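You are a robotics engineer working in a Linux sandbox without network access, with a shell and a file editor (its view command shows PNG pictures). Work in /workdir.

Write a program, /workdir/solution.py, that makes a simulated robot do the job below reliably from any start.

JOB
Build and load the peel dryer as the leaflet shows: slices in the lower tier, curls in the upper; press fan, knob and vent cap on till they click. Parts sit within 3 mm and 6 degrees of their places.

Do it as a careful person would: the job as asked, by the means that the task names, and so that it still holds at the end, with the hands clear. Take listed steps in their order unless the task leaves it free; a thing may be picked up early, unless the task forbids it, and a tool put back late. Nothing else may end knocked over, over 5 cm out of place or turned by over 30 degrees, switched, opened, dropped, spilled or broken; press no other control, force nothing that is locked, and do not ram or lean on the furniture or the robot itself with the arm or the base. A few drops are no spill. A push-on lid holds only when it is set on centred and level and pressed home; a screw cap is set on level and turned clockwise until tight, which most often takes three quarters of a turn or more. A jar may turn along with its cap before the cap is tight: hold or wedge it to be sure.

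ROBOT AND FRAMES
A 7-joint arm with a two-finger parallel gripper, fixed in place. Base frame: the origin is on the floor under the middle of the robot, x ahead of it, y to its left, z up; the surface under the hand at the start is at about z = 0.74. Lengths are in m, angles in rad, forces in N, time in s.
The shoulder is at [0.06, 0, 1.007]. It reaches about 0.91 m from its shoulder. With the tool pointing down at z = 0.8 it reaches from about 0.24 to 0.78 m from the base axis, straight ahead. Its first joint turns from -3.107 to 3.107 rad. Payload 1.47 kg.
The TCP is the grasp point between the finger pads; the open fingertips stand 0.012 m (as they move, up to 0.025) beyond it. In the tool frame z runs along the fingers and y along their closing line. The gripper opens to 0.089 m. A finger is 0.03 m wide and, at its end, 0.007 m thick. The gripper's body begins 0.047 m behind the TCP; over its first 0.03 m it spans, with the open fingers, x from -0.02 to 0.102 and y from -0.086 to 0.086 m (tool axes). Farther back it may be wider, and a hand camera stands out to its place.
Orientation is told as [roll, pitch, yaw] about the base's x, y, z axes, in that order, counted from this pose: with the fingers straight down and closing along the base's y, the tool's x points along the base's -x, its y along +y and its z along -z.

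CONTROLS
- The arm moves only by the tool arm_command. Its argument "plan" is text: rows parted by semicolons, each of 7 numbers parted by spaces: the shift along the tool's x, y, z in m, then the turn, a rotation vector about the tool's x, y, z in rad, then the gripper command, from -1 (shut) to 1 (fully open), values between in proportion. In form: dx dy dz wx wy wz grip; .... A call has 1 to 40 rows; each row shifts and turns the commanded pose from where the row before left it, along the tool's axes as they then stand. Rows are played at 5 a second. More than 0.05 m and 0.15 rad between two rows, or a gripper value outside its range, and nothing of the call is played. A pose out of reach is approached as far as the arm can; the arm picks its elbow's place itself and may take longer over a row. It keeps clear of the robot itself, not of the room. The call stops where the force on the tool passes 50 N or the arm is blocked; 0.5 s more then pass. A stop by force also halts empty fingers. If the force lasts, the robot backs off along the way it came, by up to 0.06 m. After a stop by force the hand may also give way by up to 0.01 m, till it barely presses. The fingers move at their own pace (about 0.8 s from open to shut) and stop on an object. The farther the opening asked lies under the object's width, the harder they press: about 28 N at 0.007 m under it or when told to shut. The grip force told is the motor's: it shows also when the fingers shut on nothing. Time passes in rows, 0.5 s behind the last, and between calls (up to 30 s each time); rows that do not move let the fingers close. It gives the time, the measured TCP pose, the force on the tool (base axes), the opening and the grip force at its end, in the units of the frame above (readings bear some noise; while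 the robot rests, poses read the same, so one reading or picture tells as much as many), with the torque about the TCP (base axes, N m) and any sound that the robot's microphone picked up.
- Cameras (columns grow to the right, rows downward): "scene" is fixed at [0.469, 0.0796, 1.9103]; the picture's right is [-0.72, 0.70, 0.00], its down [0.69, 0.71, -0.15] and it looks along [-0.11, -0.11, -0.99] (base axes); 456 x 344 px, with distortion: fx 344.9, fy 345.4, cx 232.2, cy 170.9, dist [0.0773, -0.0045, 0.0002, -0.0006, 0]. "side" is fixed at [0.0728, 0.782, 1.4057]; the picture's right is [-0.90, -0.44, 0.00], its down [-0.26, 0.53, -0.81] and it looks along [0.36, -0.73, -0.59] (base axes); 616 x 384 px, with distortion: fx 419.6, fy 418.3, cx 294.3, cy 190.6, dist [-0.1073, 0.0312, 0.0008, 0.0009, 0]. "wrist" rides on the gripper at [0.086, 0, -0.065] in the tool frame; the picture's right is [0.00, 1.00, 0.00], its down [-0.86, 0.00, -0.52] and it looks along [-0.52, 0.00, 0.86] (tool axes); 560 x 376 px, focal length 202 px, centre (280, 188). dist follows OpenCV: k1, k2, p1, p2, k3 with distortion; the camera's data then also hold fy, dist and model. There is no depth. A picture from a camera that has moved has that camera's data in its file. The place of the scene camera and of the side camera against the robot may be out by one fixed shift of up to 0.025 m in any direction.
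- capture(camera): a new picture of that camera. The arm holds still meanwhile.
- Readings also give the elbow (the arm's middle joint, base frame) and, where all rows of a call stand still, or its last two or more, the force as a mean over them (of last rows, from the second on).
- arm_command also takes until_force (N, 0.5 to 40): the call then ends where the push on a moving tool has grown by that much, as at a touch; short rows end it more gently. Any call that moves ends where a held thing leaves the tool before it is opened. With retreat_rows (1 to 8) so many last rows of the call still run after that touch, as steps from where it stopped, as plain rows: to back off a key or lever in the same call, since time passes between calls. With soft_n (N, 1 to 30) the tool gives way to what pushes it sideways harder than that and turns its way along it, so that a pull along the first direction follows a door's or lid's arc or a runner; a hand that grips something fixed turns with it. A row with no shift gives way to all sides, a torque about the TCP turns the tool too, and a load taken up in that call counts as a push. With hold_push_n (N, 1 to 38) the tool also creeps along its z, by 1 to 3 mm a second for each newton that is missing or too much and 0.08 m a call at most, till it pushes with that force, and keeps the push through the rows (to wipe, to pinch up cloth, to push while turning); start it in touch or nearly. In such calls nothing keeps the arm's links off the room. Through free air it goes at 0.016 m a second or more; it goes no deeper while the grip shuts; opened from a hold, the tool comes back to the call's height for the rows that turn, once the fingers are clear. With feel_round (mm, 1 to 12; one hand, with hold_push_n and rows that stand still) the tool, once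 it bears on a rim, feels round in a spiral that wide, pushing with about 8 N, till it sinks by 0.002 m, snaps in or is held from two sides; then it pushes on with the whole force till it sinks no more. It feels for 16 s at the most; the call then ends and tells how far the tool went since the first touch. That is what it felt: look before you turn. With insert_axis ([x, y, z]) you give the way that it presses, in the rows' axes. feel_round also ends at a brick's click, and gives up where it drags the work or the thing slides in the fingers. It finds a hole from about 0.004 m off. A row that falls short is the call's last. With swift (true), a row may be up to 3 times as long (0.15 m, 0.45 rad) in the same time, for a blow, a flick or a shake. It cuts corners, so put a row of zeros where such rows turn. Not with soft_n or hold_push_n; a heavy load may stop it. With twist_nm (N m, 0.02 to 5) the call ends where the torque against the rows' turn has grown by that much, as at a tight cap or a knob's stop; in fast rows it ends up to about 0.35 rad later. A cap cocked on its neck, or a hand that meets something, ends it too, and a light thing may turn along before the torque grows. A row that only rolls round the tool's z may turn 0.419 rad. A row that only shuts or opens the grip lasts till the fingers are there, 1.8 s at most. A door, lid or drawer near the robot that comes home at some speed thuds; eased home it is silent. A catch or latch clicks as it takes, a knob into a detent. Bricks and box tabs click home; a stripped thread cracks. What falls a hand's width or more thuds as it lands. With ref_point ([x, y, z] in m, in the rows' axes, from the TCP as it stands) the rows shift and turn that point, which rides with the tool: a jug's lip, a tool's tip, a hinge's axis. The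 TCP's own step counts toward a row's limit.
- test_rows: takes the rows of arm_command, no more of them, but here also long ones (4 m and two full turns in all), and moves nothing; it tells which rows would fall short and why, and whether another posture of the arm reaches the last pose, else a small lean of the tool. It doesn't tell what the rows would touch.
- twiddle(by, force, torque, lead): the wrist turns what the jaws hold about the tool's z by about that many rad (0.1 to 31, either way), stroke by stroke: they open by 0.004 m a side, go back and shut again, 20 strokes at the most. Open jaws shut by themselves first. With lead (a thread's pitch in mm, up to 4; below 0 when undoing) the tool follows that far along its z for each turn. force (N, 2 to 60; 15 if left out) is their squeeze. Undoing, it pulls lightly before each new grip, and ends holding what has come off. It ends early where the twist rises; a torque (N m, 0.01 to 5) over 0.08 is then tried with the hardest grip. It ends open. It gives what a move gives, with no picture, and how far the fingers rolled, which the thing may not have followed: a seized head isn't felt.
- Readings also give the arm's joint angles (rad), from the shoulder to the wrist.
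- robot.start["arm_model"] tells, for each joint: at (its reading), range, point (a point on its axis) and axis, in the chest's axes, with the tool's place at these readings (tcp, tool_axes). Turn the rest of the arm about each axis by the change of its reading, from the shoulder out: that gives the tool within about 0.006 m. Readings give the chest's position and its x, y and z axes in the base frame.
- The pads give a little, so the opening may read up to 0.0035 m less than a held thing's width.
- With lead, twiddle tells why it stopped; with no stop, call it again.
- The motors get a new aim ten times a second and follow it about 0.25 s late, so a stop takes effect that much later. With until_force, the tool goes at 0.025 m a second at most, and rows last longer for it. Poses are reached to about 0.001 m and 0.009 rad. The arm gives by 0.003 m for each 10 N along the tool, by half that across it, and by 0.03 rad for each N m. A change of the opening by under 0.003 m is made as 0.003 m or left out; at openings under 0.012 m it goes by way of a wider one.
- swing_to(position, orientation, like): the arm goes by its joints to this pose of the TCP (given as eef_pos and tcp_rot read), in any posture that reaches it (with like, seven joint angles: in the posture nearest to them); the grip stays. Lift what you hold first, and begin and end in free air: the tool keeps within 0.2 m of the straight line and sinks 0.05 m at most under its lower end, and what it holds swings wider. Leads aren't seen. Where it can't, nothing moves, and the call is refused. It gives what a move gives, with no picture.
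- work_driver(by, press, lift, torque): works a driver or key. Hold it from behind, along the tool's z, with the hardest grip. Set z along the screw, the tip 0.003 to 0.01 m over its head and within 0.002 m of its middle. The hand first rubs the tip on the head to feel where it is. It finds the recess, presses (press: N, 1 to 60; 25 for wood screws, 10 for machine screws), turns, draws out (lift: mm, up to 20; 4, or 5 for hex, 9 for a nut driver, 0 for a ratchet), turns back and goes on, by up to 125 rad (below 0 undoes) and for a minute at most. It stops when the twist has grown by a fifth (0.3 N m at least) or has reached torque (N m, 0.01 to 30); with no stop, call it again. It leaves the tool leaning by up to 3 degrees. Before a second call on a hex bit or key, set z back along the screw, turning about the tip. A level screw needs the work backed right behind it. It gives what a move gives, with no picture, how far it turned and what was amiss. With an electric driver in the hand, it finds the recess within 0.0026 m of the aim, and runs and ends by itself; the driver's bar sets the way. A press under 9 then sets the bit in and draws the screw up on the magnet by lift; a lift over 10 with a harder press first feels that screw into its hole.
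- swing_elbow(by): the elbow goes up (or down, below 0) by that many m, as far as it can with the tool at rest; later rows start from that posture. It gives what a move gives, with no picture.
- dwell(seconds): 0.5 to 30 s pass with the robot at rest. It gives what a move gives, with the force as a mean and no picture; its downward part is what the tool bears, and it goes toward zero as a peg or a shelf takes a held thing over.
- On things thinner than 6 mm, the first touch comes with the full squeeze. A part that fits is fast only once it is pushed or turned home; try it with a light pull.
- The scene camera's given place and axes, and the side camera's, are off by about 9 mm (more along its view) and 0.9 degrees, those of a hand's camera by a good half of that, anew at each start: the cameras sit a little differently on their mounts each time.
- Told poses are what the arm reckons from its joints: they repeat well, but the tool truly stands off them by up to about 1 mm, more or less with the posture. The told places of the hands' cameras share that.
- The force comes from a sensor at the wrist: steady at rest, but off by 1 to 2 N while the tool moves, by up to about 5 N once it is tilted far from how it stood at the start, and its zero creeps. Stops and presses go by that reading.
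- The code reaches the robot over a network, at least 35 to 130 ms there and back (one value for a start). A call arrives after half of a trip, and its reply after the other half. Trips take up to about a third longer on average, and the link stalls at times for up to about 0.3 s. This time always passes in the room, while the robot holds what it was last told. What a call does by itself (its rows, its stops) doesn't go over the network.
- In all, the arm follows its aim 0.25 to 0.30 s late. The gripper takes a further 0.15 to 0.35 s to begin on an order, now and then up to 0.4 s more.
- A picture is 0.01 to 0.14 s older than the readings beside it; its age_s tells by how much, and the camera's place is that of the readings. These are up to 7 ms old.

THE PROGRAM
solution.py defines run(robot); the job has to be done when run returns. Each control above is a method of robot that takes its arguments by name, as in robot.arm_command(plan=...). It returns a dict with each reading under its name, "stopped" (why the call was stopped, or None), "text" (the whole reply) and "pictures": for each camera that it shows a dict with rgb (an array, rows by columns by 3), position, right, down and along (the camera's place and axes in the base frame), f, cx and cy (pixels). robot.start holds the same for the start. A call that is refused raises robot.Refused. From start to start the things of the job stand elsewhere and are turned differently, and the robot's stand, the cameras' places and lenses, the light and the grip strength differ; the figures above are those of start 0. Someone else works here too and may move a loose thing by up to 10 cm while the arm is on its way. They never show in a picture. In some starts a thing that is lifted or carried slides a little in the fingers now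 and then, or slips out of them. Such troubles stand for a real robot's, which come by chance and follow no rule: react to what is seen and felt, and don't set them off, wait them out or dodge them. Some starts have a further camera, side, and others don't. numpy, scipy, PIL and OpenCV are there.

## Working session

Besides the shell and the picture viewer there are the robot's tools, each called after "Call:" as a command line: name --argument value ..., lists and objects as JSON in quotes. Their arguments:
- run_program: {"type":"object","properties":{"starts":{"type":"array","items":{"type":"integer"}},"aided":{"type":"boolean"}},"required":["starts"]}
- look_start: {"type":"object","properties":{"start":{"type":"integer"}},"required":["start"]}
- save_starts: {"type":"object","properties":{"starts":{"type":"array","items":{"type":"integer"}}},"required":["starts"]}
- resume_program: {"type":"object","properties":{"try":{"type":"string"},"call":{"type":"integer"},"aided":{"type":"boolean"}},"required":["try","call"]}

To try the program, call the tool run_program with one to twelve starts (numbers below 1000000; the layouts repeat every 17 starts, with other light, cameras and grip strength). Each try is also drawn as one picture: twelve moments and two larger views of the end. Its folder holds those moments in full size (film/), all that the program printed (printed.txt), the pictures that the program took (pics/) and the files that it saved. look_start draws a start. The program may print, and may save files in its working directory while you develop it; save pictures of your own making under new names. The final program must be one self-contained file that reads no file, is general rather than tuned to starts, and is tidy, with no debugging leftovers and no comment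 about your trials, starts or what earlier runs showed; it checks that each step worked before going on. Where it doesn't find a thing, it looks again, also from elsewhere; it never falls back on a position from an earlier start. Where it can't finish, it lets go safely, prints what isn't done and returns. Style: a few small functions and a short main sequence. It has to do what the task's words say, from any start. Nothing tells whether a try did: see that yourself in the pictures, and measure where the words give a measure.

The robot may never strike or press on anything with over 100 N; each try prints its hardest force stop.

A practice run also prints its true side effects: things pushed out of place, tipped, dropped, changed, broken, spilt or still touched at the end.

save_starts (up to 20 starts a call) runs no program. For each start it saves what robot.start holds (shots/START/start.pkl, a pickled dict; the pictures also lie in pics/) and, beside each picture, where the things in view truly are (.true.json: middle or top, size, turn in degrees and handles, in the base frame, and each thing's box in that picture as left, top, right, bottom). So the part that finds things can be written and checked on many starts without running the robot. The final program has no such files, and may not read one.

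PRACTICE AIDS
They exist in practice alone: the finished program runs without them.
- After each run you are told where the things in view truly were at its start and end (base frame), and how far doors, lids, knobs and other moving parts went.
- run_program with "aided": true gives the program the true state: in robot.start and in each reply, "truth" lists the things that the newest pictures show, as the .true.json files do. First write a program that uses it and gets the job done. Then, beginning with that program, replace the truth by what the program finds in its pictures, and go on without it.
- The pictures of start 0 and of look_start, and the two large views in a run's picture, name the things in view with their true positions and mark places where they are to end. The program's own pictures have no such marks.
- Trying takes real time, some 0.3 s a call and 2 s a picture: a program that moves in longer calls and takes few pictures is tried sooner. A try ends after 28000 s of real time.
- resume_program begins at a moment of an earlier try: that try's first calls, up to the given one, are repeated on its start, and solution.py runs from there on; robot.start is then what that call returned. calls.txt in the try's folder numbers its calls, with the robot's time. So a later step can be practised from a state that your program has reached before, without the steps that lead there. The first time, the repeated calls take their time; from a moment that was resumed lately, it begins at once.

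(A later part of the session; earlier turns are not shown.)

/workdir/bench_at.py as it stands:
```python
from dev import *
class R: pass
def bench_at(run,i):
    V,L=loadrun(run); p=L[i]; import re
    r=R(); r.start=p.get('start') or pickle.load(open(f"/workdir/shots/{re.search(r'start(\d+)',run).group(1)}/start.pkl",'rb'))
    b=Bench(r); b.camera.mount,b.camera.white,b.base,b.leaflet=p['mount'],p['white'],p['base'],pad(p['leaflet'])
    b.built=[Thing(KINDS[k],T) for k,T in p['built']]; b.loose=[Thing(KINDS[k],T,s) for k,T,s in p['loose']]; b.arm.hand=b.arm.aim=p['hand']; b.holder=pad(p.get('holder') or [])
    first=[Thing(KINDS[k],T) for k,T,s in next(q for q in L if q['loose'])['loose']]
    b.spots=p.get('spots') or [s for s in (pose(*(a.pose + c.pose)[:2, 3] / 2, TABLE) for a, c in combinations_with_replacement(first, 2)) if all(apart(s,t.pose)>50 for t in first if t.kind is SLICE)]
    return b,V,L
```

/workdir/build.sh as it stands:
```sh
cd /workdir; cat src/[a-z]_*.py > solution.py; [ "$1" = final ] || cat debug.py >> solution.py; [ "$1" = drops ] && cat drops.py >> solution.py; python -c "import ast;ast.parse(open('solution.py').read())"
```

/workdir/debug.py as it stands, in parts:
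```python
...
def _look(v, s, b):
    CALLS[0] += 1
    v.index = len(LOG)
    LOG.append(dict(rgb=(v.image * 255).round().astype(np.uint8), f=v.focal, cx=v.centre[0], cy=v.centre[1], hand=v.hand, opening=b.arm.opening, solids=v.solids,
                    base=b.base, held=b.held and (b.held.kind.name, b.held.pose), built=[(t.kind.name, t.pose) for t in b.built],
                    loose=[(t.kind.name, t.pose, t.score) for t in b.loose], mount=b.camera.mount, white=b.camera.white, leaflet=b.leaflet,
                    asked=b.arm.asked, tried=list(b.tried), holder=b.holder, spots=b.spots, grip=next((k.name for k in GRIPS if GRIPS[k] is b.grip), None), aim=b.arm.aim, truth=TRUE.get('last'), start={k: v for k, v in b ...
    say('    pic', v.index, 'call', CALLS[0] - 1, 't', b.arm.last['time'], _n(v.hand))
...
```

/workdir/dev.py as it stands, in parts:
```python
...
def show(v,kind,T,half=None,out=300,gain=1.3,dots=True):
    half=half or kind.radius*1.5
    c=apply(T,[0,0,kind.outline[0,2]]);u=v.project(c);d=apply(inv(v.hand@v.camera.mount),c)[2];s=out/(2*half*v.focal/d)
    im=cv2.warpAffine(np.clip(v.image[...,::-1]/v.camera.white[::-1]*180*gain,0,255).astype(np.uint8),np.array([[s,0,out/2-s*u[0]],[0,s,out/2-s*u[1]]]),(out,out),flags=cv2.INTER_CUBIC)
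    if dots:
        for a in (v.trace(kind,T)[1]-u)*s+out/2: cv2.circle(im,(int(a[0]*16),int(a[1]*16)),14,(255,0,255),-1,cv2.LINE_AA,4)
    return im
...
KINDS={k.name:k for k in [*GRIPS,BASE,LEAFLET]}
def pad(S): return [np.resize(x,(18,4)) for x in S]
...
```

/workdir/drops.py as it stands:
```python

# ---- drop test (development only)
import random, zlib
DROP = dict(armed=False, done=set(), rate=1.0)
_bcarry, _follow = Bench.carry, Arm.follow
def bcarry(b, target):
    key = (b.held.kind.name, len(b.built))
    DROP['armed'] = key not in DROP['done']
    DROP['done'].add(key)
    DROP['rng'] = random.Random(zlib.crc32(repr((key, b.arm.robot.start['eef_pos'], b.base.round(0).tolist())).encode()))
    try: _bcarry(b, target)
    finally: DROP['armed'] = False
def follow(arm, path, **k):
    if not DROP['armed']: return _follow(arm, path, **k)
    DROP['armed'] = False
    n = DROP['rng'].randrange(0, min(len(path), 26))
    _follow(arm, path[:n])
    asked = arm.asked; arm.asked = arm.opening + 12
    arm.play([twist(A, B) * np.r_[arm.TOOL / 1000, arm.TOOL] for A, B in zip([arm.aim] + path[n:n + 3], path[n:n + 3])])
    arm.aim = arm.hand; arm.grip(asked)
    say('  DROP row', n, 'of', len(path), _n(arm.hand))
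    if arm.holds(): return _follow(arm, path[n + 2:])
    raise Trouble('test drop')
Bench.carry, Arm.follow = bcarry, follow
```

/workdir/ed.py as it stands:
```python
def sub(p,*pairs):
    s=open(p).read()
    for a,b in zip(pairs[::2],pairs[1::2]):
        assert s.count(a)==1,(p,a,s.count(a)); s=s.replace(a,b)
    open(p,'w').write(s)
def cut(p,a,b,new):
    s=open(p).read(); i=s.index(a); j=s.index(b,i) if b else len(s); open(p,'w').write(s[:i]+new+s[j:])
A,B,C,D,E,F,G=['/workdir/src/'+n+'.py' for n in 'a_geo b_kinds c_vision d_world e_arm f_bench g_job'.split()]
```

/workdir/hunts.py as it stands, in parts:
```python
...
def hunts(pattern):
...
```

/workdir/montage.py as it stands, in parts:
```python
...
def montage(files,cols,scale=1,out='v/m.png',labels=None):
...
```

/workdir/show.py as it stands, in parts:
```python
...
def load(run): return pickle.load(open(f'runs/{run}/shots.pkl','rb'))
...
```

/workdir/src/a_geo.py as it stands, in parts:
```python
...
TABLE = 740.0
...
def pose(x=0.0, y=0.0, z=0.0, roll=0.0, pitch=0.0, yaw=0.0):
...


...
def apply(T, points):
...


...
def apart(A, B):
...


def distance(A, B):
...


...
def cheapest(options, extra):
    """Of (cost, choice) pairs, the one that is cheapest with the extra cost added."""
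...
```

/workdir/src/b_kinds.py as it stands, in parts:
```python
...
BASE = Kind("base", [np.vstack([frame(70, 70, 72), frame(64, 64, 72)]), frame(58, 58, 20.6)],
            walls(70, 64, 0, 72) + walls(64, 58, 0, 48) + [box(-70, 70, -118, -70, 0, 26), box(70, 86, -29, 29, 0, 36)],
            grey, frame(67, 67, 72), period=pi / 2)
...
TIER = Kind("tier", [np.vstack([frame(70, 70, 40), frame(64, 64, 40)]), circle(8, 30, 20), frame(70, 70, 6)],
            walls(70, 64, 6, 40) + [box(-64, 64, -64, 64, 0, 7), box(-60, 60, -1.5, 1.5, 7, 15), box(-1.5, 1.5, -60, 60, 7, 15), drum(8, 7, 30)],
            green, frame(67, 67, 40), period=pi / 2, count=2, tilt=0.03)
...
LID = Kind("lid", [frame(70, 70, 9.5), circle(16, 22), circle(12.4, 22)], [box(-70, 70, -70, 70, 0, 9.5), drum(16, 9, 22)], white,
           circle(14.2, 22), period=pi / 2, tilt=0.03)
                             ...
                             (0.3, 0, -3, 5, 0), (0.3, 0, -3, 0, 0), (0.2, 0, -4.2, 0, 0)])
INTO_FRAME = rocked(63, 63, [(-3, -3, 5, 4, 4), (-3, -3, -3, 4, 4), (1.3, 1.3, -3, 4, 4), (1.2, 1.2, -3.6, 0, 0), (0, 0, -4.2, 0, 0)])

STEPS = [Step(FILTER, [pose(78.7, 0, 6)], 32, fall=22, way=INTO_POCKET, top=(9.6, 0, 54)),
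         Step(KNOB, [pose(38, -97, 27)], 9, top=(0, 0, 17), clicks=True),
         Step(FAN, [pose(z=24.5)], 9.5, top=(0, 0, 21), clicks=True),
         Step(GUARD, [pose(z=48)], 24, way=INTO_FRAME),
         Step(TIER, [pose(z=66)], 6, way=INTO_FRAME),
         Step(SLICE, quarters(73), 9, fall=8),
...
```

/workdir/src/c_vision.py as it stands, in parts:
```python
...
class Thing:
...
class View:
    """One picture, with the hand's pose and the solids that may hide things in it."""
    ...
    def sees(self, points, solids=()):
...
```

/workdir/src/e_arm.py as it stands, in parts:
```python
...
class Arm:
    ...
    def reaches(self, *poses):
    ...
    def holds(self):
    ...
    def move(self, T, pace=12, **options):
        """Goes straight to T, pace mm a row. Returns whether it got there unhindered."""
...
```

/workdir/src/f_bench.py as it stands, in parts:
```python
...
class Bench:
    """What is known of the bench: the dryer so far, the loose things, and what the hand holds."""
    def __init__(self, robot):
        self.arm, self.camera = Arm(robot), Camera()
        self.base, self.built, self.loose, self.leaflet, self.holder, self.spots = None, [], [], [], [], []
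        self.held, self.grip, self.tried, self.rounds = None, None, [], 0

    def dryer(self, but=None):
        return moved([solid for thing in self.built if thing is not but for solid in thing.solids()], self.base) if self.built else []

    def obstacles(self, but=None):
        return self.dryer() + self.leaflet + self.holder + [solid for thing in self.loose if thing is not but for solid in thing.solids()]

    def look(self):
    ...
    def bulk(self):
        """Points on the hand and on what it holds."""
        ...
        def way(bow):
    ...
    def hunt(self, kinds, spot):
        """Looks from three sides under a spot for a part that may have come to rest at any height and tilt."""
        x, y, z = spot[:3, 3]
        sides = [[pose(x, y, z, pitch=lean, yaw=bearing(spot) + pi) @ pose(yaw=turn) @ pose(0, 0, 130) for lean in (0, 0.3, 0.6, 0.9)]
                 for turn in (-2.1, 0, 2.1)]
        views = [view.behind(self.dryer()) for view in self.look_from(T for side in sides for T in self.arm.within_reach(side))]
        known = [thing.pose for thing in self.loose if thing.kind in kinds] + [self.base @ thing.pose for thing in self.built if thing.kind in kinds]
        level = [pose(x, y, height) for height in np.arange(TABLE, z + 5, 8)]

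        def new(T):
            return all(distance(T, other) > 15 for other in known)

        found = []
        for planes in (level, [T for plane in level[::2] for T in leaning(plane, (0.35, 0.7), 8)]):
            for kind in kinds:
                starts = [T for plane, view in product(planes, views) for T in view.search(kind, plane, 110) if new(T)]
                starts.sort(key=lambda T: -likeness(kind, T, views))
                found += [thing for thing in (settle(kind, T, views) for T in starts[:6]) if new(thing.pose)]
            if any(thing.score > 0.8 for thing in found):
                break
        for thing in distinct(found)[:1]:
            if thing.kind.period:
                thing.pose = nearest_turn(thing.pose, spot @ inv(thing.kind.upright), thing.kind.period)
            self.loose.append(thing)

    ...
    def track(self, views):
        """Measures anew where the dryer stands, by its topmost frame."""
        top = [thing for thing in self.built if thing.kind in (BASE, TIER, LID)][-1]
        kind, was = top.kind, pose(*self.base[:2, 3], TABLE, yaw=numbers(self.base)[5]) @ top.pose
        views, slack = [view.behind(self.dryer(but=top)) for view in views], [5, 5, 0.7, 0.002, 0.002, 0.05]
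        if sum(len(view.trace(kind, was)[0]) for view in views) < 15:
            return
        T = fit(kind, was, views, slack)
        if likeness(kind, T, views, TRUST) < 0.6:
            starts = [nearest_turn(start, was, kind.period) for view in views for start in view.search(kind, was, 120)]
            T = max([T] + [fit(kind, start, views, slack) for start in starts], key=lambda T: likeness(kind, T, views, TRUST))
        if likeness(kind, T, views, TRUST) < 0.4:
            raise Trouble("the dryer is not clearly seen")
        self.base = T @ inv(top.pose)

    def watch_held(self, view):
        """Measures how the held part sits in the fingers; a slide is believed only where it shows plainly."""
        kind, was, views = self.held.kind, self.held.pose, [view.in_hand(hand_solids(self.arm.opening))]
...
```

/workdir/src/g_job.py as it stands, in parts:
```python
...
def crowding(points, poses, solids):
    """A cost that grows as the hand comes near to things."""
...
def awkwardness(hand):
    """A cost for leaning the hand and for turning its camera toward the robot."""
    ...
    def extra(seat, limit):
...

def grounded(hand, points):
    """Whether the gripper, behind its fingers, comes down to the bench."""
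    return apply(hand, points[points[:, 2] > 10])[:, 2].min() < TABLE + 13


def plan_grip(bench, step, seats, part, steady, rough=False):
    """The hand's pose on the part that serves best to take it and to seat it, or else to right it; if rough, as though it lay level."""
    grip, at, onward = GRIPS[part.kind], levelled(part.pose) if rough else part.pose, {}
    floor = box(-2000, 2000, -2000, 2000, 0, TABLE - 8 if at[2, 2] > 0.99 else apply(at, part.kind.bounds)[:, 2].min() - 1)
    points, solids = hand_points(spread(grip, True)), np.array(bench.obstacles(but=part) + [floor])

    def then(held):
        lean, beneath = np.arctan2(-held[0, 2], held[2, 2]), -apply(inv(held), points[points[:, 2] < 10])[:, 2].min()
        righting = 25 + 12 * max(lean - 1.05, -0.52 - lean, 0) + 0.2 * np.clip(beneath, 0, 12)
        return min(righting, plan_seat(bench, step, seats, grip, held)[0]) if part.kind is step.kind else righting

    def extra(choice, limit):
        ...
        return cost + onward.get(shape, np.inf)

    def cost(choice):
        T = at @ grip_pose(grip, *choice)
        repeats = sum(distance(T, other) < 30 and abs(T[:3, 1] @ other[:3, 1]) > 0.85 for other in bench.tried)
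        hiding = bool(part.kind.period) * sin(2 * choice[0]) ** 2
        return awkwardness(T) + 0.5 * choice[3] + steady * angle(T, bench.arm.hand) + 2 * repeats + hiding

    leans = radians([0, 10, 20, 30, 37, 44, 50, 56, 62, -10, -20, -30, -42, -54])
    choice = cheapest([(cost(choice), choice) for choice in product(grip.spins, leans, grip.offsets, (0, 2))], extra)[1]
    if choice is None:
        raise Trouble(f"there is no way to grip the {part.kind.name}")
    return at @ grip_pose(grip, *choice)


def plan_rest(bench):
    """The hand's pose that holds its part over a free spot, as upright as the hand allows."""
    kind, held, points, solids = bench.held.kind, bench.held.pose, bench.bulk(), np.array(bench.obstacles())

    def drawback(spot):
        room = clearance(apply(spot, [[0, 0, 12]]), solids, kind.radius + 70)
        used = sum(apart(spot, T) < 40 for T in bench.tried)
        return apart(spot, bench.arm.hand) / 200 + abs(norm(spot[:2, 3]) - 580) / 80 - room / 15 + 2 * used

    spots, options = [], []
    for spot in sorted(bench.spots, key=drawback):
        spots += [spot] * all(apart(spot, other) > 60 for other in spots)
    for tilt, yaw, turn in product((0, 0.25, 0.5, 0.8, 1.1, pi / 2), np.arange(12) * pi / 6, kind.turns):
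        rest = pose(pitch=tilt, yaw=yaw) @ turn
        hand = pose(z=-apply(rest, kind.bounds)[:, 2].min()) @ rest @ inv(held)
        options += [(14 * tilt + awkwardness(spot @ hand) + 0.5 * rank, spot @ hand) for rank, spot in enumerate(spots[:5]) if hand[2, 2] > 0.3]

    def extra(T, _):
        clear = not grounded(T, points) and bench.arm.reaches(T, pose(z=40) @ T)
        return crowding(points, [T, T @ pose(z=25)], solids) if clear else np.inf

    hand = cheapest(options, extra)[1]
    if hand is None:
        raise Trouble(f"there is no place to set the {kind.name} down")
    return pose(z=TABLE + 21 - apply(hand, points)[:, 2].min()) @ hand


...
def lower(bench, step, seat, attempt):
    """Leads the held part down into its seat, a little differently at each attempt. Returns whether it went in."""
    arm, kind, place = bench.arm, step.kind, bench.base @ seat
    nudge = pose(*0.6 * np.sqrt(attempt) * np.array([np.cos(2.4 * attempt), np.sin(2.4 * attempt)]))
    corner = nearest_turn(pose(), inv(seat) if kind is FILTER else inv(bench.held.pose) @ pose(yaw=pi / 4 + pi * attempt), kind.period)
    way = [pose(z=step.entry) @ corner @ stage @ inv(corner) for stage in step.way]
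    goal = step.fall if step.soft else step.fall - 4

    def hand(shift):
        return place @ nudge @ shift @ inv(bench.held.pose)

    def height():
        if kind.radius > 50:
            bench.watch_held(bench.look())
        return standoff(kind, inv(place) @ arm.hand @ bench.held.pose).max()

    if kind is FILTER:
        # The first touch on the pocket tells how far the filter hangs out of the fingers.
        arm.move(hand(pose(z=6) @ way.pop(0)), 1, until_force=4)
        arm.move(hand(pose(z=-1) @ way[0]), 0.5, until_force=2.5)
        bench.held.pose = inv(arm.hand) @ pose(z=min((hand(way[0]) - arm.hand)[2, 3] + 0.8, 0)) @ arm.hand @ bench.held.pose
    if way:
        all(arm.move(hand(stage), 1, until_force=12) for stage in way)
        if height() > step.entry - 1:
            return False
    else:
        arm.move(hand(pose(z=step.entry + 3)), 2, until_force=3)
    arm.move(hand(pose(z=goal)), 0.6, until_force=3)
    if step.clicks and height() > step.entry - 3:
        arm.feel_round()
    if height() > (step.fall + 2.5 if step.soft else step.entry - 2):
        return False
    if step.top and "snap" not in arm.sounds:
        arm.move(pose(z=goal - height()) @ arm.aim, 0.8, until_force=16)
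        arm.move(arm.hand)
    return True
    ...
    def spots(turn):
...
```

```bash
cd /workdir && cp -r src old/src_v6 && cat > x.py <<'E'
from ed import *
cut(G,'def grounded(','def plan_grip(','''def grounded(hand, points):
    """Whether the gripper, behind its fingers, comes down to the bench."""
    return apply(hand, points[points[:, 2] > 10])[:, 2].min() < TABLE + 13


def rests(kind, held, points):
    """Poses of the hand that stand its part on the table under the origin, each with a cost for the part's tilt."""
    tilt, side = np.arccos(min(held[2, 2], 1)), np.arctan2(held[1, 2], held[0, 2])
    for lean in np.linspace(0, tilt, int(tilt / 0.06) + 2):
        hand = pose(pitch=-lean) @ pose(yaw=-side)
        hand = pose(*-(hand @ held)[:2, 3], TABLE - apply(hand @ held, kind.bounds)[:, 2].min()) @ hand
        if lean < 1.25 and not grounded(hand, points):
            yield 30 * (tilt - lean) + np.clip(TABLE - apply(hand, points)[:, 2].min(), 0, 12) / 3, hand


''')
cut(G,'        lean, beneath =','        return min(righting','''        righting = 25 + min(cost + awkwardness(hand) for cost, hand in rests(step.kind, held, points))
''')
cut(G,'    spots, options = [], []','    def extra(T, _):\n        clear','''    spots = []
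    for spot in sorted(bench.spots, key=drawback):
        spots += [spot] * all(apart(spot, other) > 60 for other in spots)
    options = [(cost + 0.5 * rank, pose(*spot[:2, 3], yaw=yaw) @ hand) for cost, hand in rests(kind, bench.held.pose, points)
               for rank, spot in enumerate(spots[:5]) for yaw in np.arange(12) * pi / 6]

''')
sub(G,'kind, held, points, solids = bench.held.kind, bench.held.pose, bench.bulk(), np.array(bench.obstacles())','kind, points, solids = bench.held.kind, bench.bulk(), np.array(bench.obstacles())',
'''        clear = not grounded(T, points) and bench.arm.reaches(T, pose(z=40) @ T)
        return crowding(points, [T, T @ pose(z=25)], solids) if clear else np.inf

    hand = cheapest(options, extra)[1]
''','''        return crowding(points, [T, T @ pose(z=25)], solids) if bench.arm.reaches(T, pose(z=40) @ T) else np.inf

    hand = cheapest([(cost + awkwardness(T), T) for cost, T in options], extra)[1]
''','56, 62, -10, -20, -30, -42, -54]','56, 62, -10, -20, -27, -35, -44, -54]')
sub(B,'(1.2, 1.2, -3.6, 0, 0), (0, 0, -4.2, 0, 0)]','(1.2, 1.2, -3.6, 0, 0), (-0.4, -0.4, -4.2, 0, 0)]')
sub(G,'''    goal = step.fall if step.soft else step.fall - 4

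''','''    goal = step.fall if step.soft else step.fall - 4
    if kind in (TIER, LID):
        # The joint's play is used to bring the stack back over the housing.
        way[-1] = pose(*np.clip((inv(place) @ bench.footing @ seat)[:2, 3], -0.8, 0.8)) @ way[-1]
    end = pose(*way[-1][:2, 3], goal) if way else pose(z=goal)

''','arm.move(hand(pose(z=goal)), 0.6, until_force=3)','arm.move(hand(end), 0.6, until_force=3)')
sub(F,'''        self.base = T @ inv(top.pose)
''','''        self.base = T @ inv(top.pose)
        if kind is BASE or apart(self.base, self.footing) > 4:
            self.footing = self.base
''','''        self.held, self.grip, self.tried, self.rounds = None, None, [], 0
''','''        self.footing, self.held, self.grip, self.tried, self.rounds = None, None, None, [], 0
''','''    """What is known of the bench: the dryer so far, the loose things, and what the hand holds."""
''','''    """What is known of the bench: the dryer so far, the loose things, and what the hand holds.

    base is the dryer's pose as its topmost frame tells it, footing that of the housing itself.
    """
''')
sub('/workdir/bench_at.py',"    b.built=","    b.footing=p.get('footing',b.base); b.built=")
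sub('/workdir/debug.py',"base=b.base, held","base=b.base, footing=b.footing, held")
E
python x.py && time python t5.py
```

```text
  grip [-4, -2, 34, 0, -35, 30] hand [754, 205, 780, -3, -4, 39] seat 4.5 rest [549, 195, 795, 0, -35, 180] tilt 0 z 761 1.0 0.2
  grip [-8, -2, 33, 0, 44, -165] hand [895, 204, 773, 0, 44, -165] seat 5.5 rest [764, 92, 794, 0, 44, -150] tilt 0 z 761 1.3 0.1
[290, -84, 747, 3, -24, -22]
  grip [-3, -1, 37, 0, -35, -165] hand [273, -79, 779, 4, -11, 172] seat 7.2 rest [482, -210, 798, 0, -35, 60] tilt 0 z 761 2.1 0.1
fallen filter 0  grip [15, 0, 27, 0, -10, 180] hand [435, -250, 775, 0, -10, 180] seat inf rest [459, -402, 807, 0, 70, -120] tilt 10 z 761 0.9 0.1
fallen filter 1.57  grip [-18, 0, 31, 0, 30, 180] hand [420, -268, 779, 0, 30, -90] seat inf rest [458, -478, 792, 0, 65, 90] tilt 55 z 761 0.8 0.1
fallen filter 3.14  grip [26, 0, 28, 0, 50, 0] hand [394, -250, 776, 0, 50, 180] seat 5.2 rest [466, -413, 814, 0, -40, 90] tilt 0 z 761 0.9 0.1
fallen knob 0  grip [-13, 0, 30, 0, 56, 180] hand [407, -250, 778, 0, 56, 180] seat inf rest [452, -497, 790, 0, -30, 60] tilt 94 z 762 0.3 0.1
fallen knob2 0  grip [19, 0, 30, 0, 56, 0] hand [439, -250, 778, 0, 56, 0] seat inf rest [450, -500, 790, 0, -31, 60] tilt 3 z 761 0.9 0.1
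fallen knob2 1.57  grip [14, 0, 32, 0, 44, 0] hand [420, -236, 780, 0, 44, 90] seat inf rest [451, -498, 790, 0, -33, 60] tilt 13 z 761 1.0 0.1
fallen knob2 3.14  grip [19, 0, 30, 0, 56, 0] hand [401, -250, 778, 0, 56, 180] seat inf rest [450, -500, 790, 0, -31, 60] tilt 3 z 761 0.9 0.1
fallen fan 0  grip [-10, 0, 34, 0, 56, 180] hand [410, -250, 782, 0, 56, 180] seat inf rest [466, -403, 800, 0, -37, 90] tilt 87 z 761 0.3 0.1
fallen curl 0  grip [16, 0, 32, 0, 56, 0] hand [436, -250, 780, 0, 56, 0] seat 3.7 rest [466, -399, 790, 0, -31, 90] tilt 3 z 761 0.9 0.1
fallen curl 1.57  grip [2, 0, 34, 0, -10, 180] hand [420, -248, 782, 0, -10, -90] seat inf rest [458, -477, 786, 0, 60, 90] tilt 20 z 763 0.9 0.1
fallen curl 3.14  grip [16, 0, 32, 0, 56, 0] hand [404, -250, 780, 0, 56, 180] seat 3.7 rest [466, -399, 790, 0, -31, 90] tilt 3 z 761 0.8 0.1
fallen cap 0  grip [-13, 0, 28, 0, 56, 180] hand [407, -250, 776, 0, 56, 180] seat inf rest [454, -493, 793, 0, -34, 60] tilt 90 z 761 0.3 0.1
fallen cap2 0  grip [19, 0, 33, 0, 56, 0] hand [439, -250, 781, 0, 56, 0] seat 3.7 rest [451, -498, 793, 0, -34, 60] tilt 0 z 761 0.8 0.1
fallen cap2 1.57  grip [4, 0, 37, 0, -20, 180] hand [420, -246, 785, 0, -20, -90] seat 9.1 rest [458, -472, 786, 0, 60, 90] tilt 10 z 762 0.9 0.1
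fallen cap2 3.14  grip [19, 0, 33, 0, 56, 0] hand [401, -250, 781, 0, 56, 180] seat 3.7 rest [451, -498, 793, 0, -34, 60] tilt 0 z 761 0.9 0.1
real	0m18.666s
user	0m18.320s
sys	0m0.330s
```

```bash
cd /workdir && cat > t8.py <<'E'
from hunts import *
H=hunts('028_*'); ims=[]; lab=[]
stepof={s.kind.name:s for s in STEPS}
for h in sorted(H,key=lambda h:h['step']):
    if h['step'] not in sys.argv[1].split(','): continue
    b,V,L=bench_at(h['run'],h['pics'][0]); views=[V[i] for i in h['pics']]
    b.look_from=lambda poses: views; b.arm.within_reach=lambda s: []
    n=len(b.loose); t=time.time(); st=stepof[h['step']]
    b.hunt(st.forms,pose(*h['spot']))
    new=b.loose[n:]
    print(h['run'][9:],h['step'],[(x.kind.name,x.pose[:3,3].round().tolist(),round(np.degrees(np.arccos(min(1,x.pose[2,2])))),round(float(x.score),2)) for x in new],'TRUE',[(t_[0],t_[1]) for t_ in h['true']][:3],round(time.time()-t),flush=True)
    for x in new:
        for v in views[:2]: ims.append(show(v,x.kind,x.pose,half=40,out=150)); lab.append(h['run'][14:]+' '+x.kind.name[-6:])
montage(ims,10,1,'v/m.png',lab)
E
sed -i '1i import sys' t8.py; time python t8.py knob,fan,cap,filter
```

```text
13 cap [('fallen cap', [541.0, 356.0, 818.0], 24, 0.71)] TRUE [] 55
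7 cap [('fallen cap', [506.0, 413.0, 807.0], 24, 0.6)] TRUE [] 65
0 fan [('fan', [623.0, -165.0, 746.0], 12, 0.87)] TRUE [([626.0, -165.0, 757.0], 13)] 2
11 fan [('fan', [534.0, -189.0, 752.0], 8, 0.82)] TRUE [([534.0, -191.0, 763.0], 9)] 2
13 fan [('fallen fan', [626.0, 315.0, 751.0], 30, 0.97)] TRUE [([632.0, 316.0, 761.0], 149)] 2
15 fan [('fallen fan', [563.0, -242.0, 752.0], 29, 0.98)] TRUE [([562.0, -247.0, 761.0], 151)] 2
2 fan [('fan', [545.0, -104.0, 752.0], 9, 0.8)] TRUE [([544.0, -103.0, 763.0], 9)] 2
4 fan [('fan', [431.0, 247.0, 812.0], 0, 0.79)] TRUE [([431.0, 247.0, 822.0], 0)] 10
7 fan [('fan', [583.0, 371.0, 743.0], 9, 0.77)] TRUE [([585.0, 372.0, 755.0], 9)] 9
9 fan [('fallen fan', [549.0, 55.0, 762.0], 19, 1.05)] TRUE [([548.0, 51.0, 772.0], 161)] 2
0 filter [('filter', [546.0, -258.0, 748.0], 0, 0.8)] TRUE [([546.0, -258.0, 775.0], 0)] 46
11 filter [('fallen filter', [505.0, -145.0, 747.0], 0, 0.92)] TRUE [([505.0, -146.0, 752.0], 90)] 9
13 filter [('fallen filter', [785.0, 166.0, 748.0], 0, 0.94)] TRUE [([785.0, 166.0, 752.0], 90)] 5
15 filter [('filter', [529.0, -196.0, 739.0], 0, 0.79)] TRUE [([530.0, -195.0, 767.0], 0)] 85
Still running in the background as job /tmp/bash_jobs.1000/b157638450ff (pid 10262).
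```

```bash
cd /workdir; cat /tmp/bash_jobs.1000/b157638450ff/stdout | tail -20; cat /tmp/bash_jobs.1000/b157638450ff/stderr | tail; free -m; nproc; grep -n "def rests" src/g_job.py; grep -n footing src/*.py | head; cat montage.py
```

```text
13 cap [('fallen cap', [541.0, 356.0, 818.0], 24, 0.71)] TRUE [] 55
7 cap [('fallen cap', [506.0, 413.0, 807.0], 24, 0.6)] TRUE [] 65
0 fan [('fan', [623.0, -165.0, 746.0], 12, 0.87)] TRUE [([626.0, -165.0, 757.0], 13)] 2
11 fan [('fan', [534.0, -189.0, 752.0], 8, 0.82)] TRUE [([534.0, -191.0, 763.0], 9)] 2
13 fan [('fallen fan', [626.0, 315.0, 751.0], 30, 0.97)] TRUE [([632.0, 316.0, 761.0], 149)] 2
15 fan [('fallen fan', [563.0, -242.0, 752.0], 29, 0.98)] TRUE [([562.0, -247.0, 761.0], 151)] 2
2 fan [('fan', [545.0, -104.0, 752.0], 9, 0.8)] TRUE [([544.0, -103.0, 763.0], 9)] 2
4 fan [('fan', [431.0, 247.0, 812.0], 0, 0.79)] TRUE [([431.0, 247.0, 822.0], 0)] 10
7 fan [('fan', [583.0, 371.0, 743.0], 9, 0.77)] TRUE [([585.0, 372.0, 755.0], 9)] 9
9 fan [('fallen fan', [549.0, 55.0, 762.0], 19, 1.05)] TRUE [([548.0, 51.0, 772.0], 161)] 2
0 filter [('filter', [546.0, -258.0, 748.0], 0, 0.8)] TRUE [([546.0, -258.0, 775.0], 0)] 46
11 filter [('fallen filter', [505.0, -145.0, 747.0], 0, 0.92)] TRUE [([505.0, -146.0, 752.0], 90)] 9
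13 filter [('fallen filter', [785.0, 166.0, 748.0], 0, 0.94)] TRUE [([785.0, 166.0, 752.0], 90)] 5
15 filter [('filter', [529.0, -196.0, 739.0], 0, 0.79)] TRUE [([530.0, -195.0, 767.0], 0)] 85
bash: line 481: 10266 Killed                     python t8.py knob,fan,cap,filter

real	10m16.544s
user	4m57.066s
sys	2m9.314s
               total        used        free      shared  buff/cache   available
Mem:            3984         267        3796          13          90        3717
Swap:              0           0           0
2
61:def rests(kind, held, points):
src/f_bench.py:8:    base is the dryer's pose as its topmost frame tells it, footing that of the housing itself.
src/f_bench.py:13:        self.footing, self.held, self.grip, self.tried, self.rounds = None, None, None, [], 0
src/f_bench.py:184:        if kind is BASE or apart(self.base, self.footing) > 4:
src/f_bench.py:185:            self.footing = self.base
src/g_job.py:241:        way[-1] = pose(*np.clip((inv(place) @ bench.footing @ seat)[:2, 3], -0.8, 0.8)) @ way[-1]
import sys,cv2,numpy as np
def montage(files,cols,scale=1,out='v/m.png',labels=None):
    ims=[cv2.imread(f) if isinstance(f,str) else f for f in files]
    h=max(i.shape[0] for i in ims);w=max(i.shape[1] for i in ims)
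    rows=(len(ims)+cols-1)//cols
    M=np.zeros((int(h*scale)*rows,int(w*scale)*cols,3),np.uint8)
    for k,i in enumerate(ims):
        i=cv2.resize(i,(int(i.shape[1]*scale),int(i.shape[0]*scale)),interpolation=cv2.INTER_CUBIC if scale>1 else cv2.INTER_AREA)
        if labels: cv2.putText(i,str(labels[k]),(4,14),0,0.5,(0,255,255),1)
        r,c=divmod(k,cols)
        M[r*int(h*scale):r*int(h*scale)+i.shape[0],c*int(w*scale):c*int(w*scale)+i.shape[1]]=i
    cv2.imwrite(out,M)
if __name__=='__main__':
    montage(sys.argv[4:],int(sys.argv[2]),float(sys.argv[3]),sys.argv[1],[f[-22:] for f in sys.argv[4:]])
```

```bash
cd /workdir && ls -la runs/028_*/log.pkl | awk '{print $5/1e6}' | tr '\n' ' ' && cat > x.py <<'E'
from hunts import *
import gc
H=hunts('028_*')
for run in sorted({h['run'] for h in H}):
    L=pickle.load(open(f'runs/{run}/log.pkl','rb'))
    first=next(q for q in L if q['loose'])['loose']
    for h in H:
        if h['run']==run: h['L']=[L[i] for i in h['pics']]
    del L; gc.collect()
pickle.dump(H,open('hunts.pkl','wb'))
E
python x.py && cat > t8.py <<'E'
import sys
from dev import *
class R: pass
def bench_of(p):
    r=R(); r.start=p['start']; b=Bench(r); b.camera.mount,b.camera.white,b.base,b.leaflet=p['mount'],p['white'],p['base'],pad(p['leaflet'])
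    b.footing=b.base; b.built=[Thing(KINDS[k],T) for k,T in p['built']]; b.loose=[Thing(KINDS[k],T,s) for k,T,s in p['loose']]; b.arm.hand=b.arm.aim=p['hand']
    return b
H=pickle.load(open('hunts.pkl','rb')); ims=[]; lab=[]
stepof={s.kind.name:s for s in STEPS}
for h in sorted(H,key=lambda h:h['step']):
    if h['step'] not in sys.argv[1].split(','): continue
    if h['step']=='curl' and not any(t[1] and 40<t[1]<140 for t in h['true']): continue
    b=bench_of(h['L'][0]); views=[View(b.camera,p,p['hand'],pad(p['solids'])) for p in h['L']]
    b.look_from=lambda poses: views; b.arm.within_reach=lambda s: []
    n=len(b.loose); t=time.time(); st=stepof[h['step']]
    b.hunt(st.forms,pose(*h['spot']))
    new=b.loose[n:]
    print(h['run'][9:],h['step'],[(x.kind.name,x.pose[:3,3].round().tolist(),round(np.degrees(np.arccos(min(1,x.pose[2,2])))),round(float(x.score),2)) for x in new],'TRUE',[(t_[0],t_[1]) for t_ in h['true'] if h['step']!='curl' or 40<t_[1]<140][:3],round(time.time()-t),flush=True)
    for x in new:
        for v in views[:2]: ims.append(show(v,x.kind,x.pose,half=40,out=150)); lab.append(h['run'][14:]+' '+x.kind.name[-6:])
montage(ims,10,1,'v/m.png',lab)
E
time timeout 560 python t8.py knob,cap,curl
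```

```text
180.779 271.109 437.869 292.116 253.967 140.062 281.923 218.342 13 cap [('fallen cap', [541.0, 356.0, 818.0], 24, 0.71)] TRUE [] 55
7 cap [('fallen cap', [506.0, 413.0, 807.0], 24, 0.6)] TRUE [] 68
2 curl [('fallen curl', [608.0, 39.0, 847.0], 19, 0.58)] TRUE [([603.0, 34.0, 865.0], 99)] 44
2 curl [('fallen curl', [502.0, -16.0, 817.0], 0, 0.77)] TRUE [([603.0, 34.0, 865.0], 99)] 44
7 curl [('fallen curl', [492.0, 298.0, 741.0], 21, 0.55)] TRUE [([485.0, 298.0, 759.0], 84)] 36
7 curl [('curl', [566.0, 191.0, 748.0], 0, 0.84)] TRUE [([485.0, 298.0, 759.0], 84)] 2
0 knob [] TRUE [] 20
11 knob [('fallen knob', [584.0, -151.0, 740.0], 0, 0.95)] TRUE [] 5
13 knob [('fallen knob', [635.0, 391.0, 740.0], 0, 1.01)] TRUE [] 5
15 knob [('knob', [568.0, -339.0, 748.0], 0, 0.83)] TRUE [] 4
2 knob [('fallen knob', [404.0, -75.0, 739.0], 0, 0.97)] TRUE [] 5
4 knob [('fallen knob', [781.0, 204.0, 740.0], 0, 0.95)] TRUE [] 5
7 knob [] TRUE [] 20
9 knob [('fallen knob', [527.0, -71.0, 748.0], 0, 1.0)] TRUE [] 4
real	5m18.033s
user	5m14.810s
sys	0m0.143s
```

View /workdir/v/m.png

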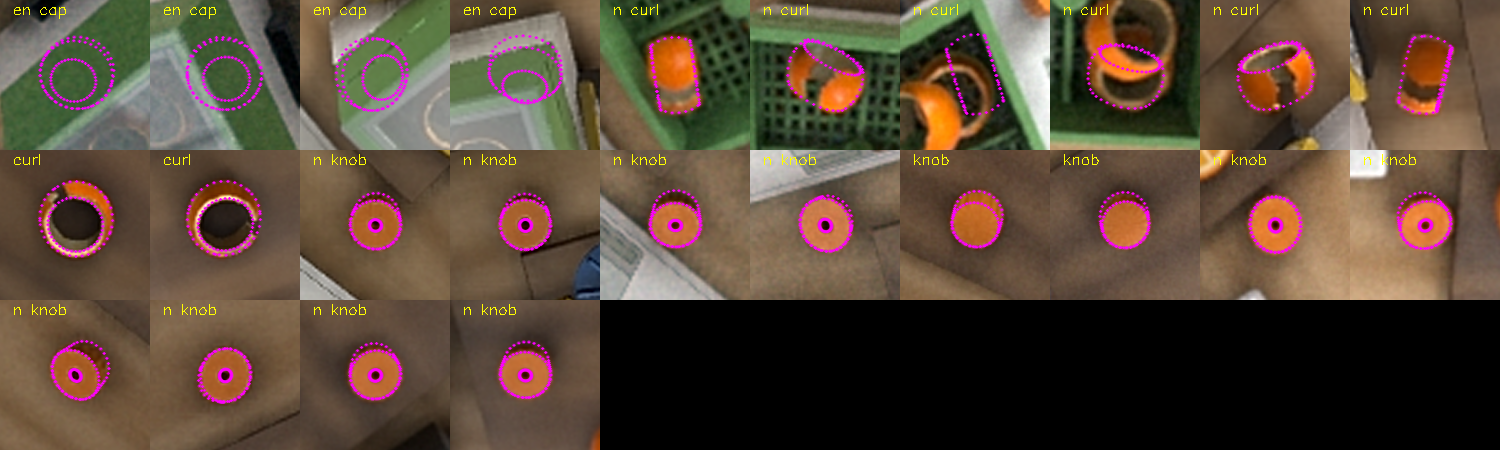

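```bash
cd /workdir && cat > x.py <<'E'
from ed import *
sub(F,'''        def new(T):
            return all(distance(T, other) > 15 for other in known)
''','''        def new(kind, T):
            showing = sum(view.sees(apply(T, kind.outline[:, :3])).mean() > 0.6 for view in views)
            return showing > 1 and all(distance(T, other) > 15 for other in known)
''','110) if new(T)]','110) if new(kind, T)]','if new(thing.pose)]','if new(kind, thing.pose)]')
E
python x.py && time timeout 560 python t8.py cap,curl && sh build.sh
```

```text
13 cap [] TRUE [] 53
7 cap [] TRUE [] 66
2 curl [('fallen curl', [608.0, 39.0, 847.0], 19, 0.58)] TRUE [([603.0, 34.0, 865.0], 99)] 40
2 curl [('curl', [531.0, -11.0, 858.0], 37, 0.72)] TRUE [([603.0, 34.0, 865.0], 99)] 39
7 curl [('fallen curl', [492.0, 298.0, 741.0], 21, 0.55)] TRUE [([485.0, 298.0, 759.0], 84)] 37
7 curl [('curl', [566.0, 191.0, 748.0], 0, 0.84)] TRUE [([485.0, 298.0, 759.0], 84)] 3
real	3m58.979s
user	3m56.414s
sys	0m0.211s
```

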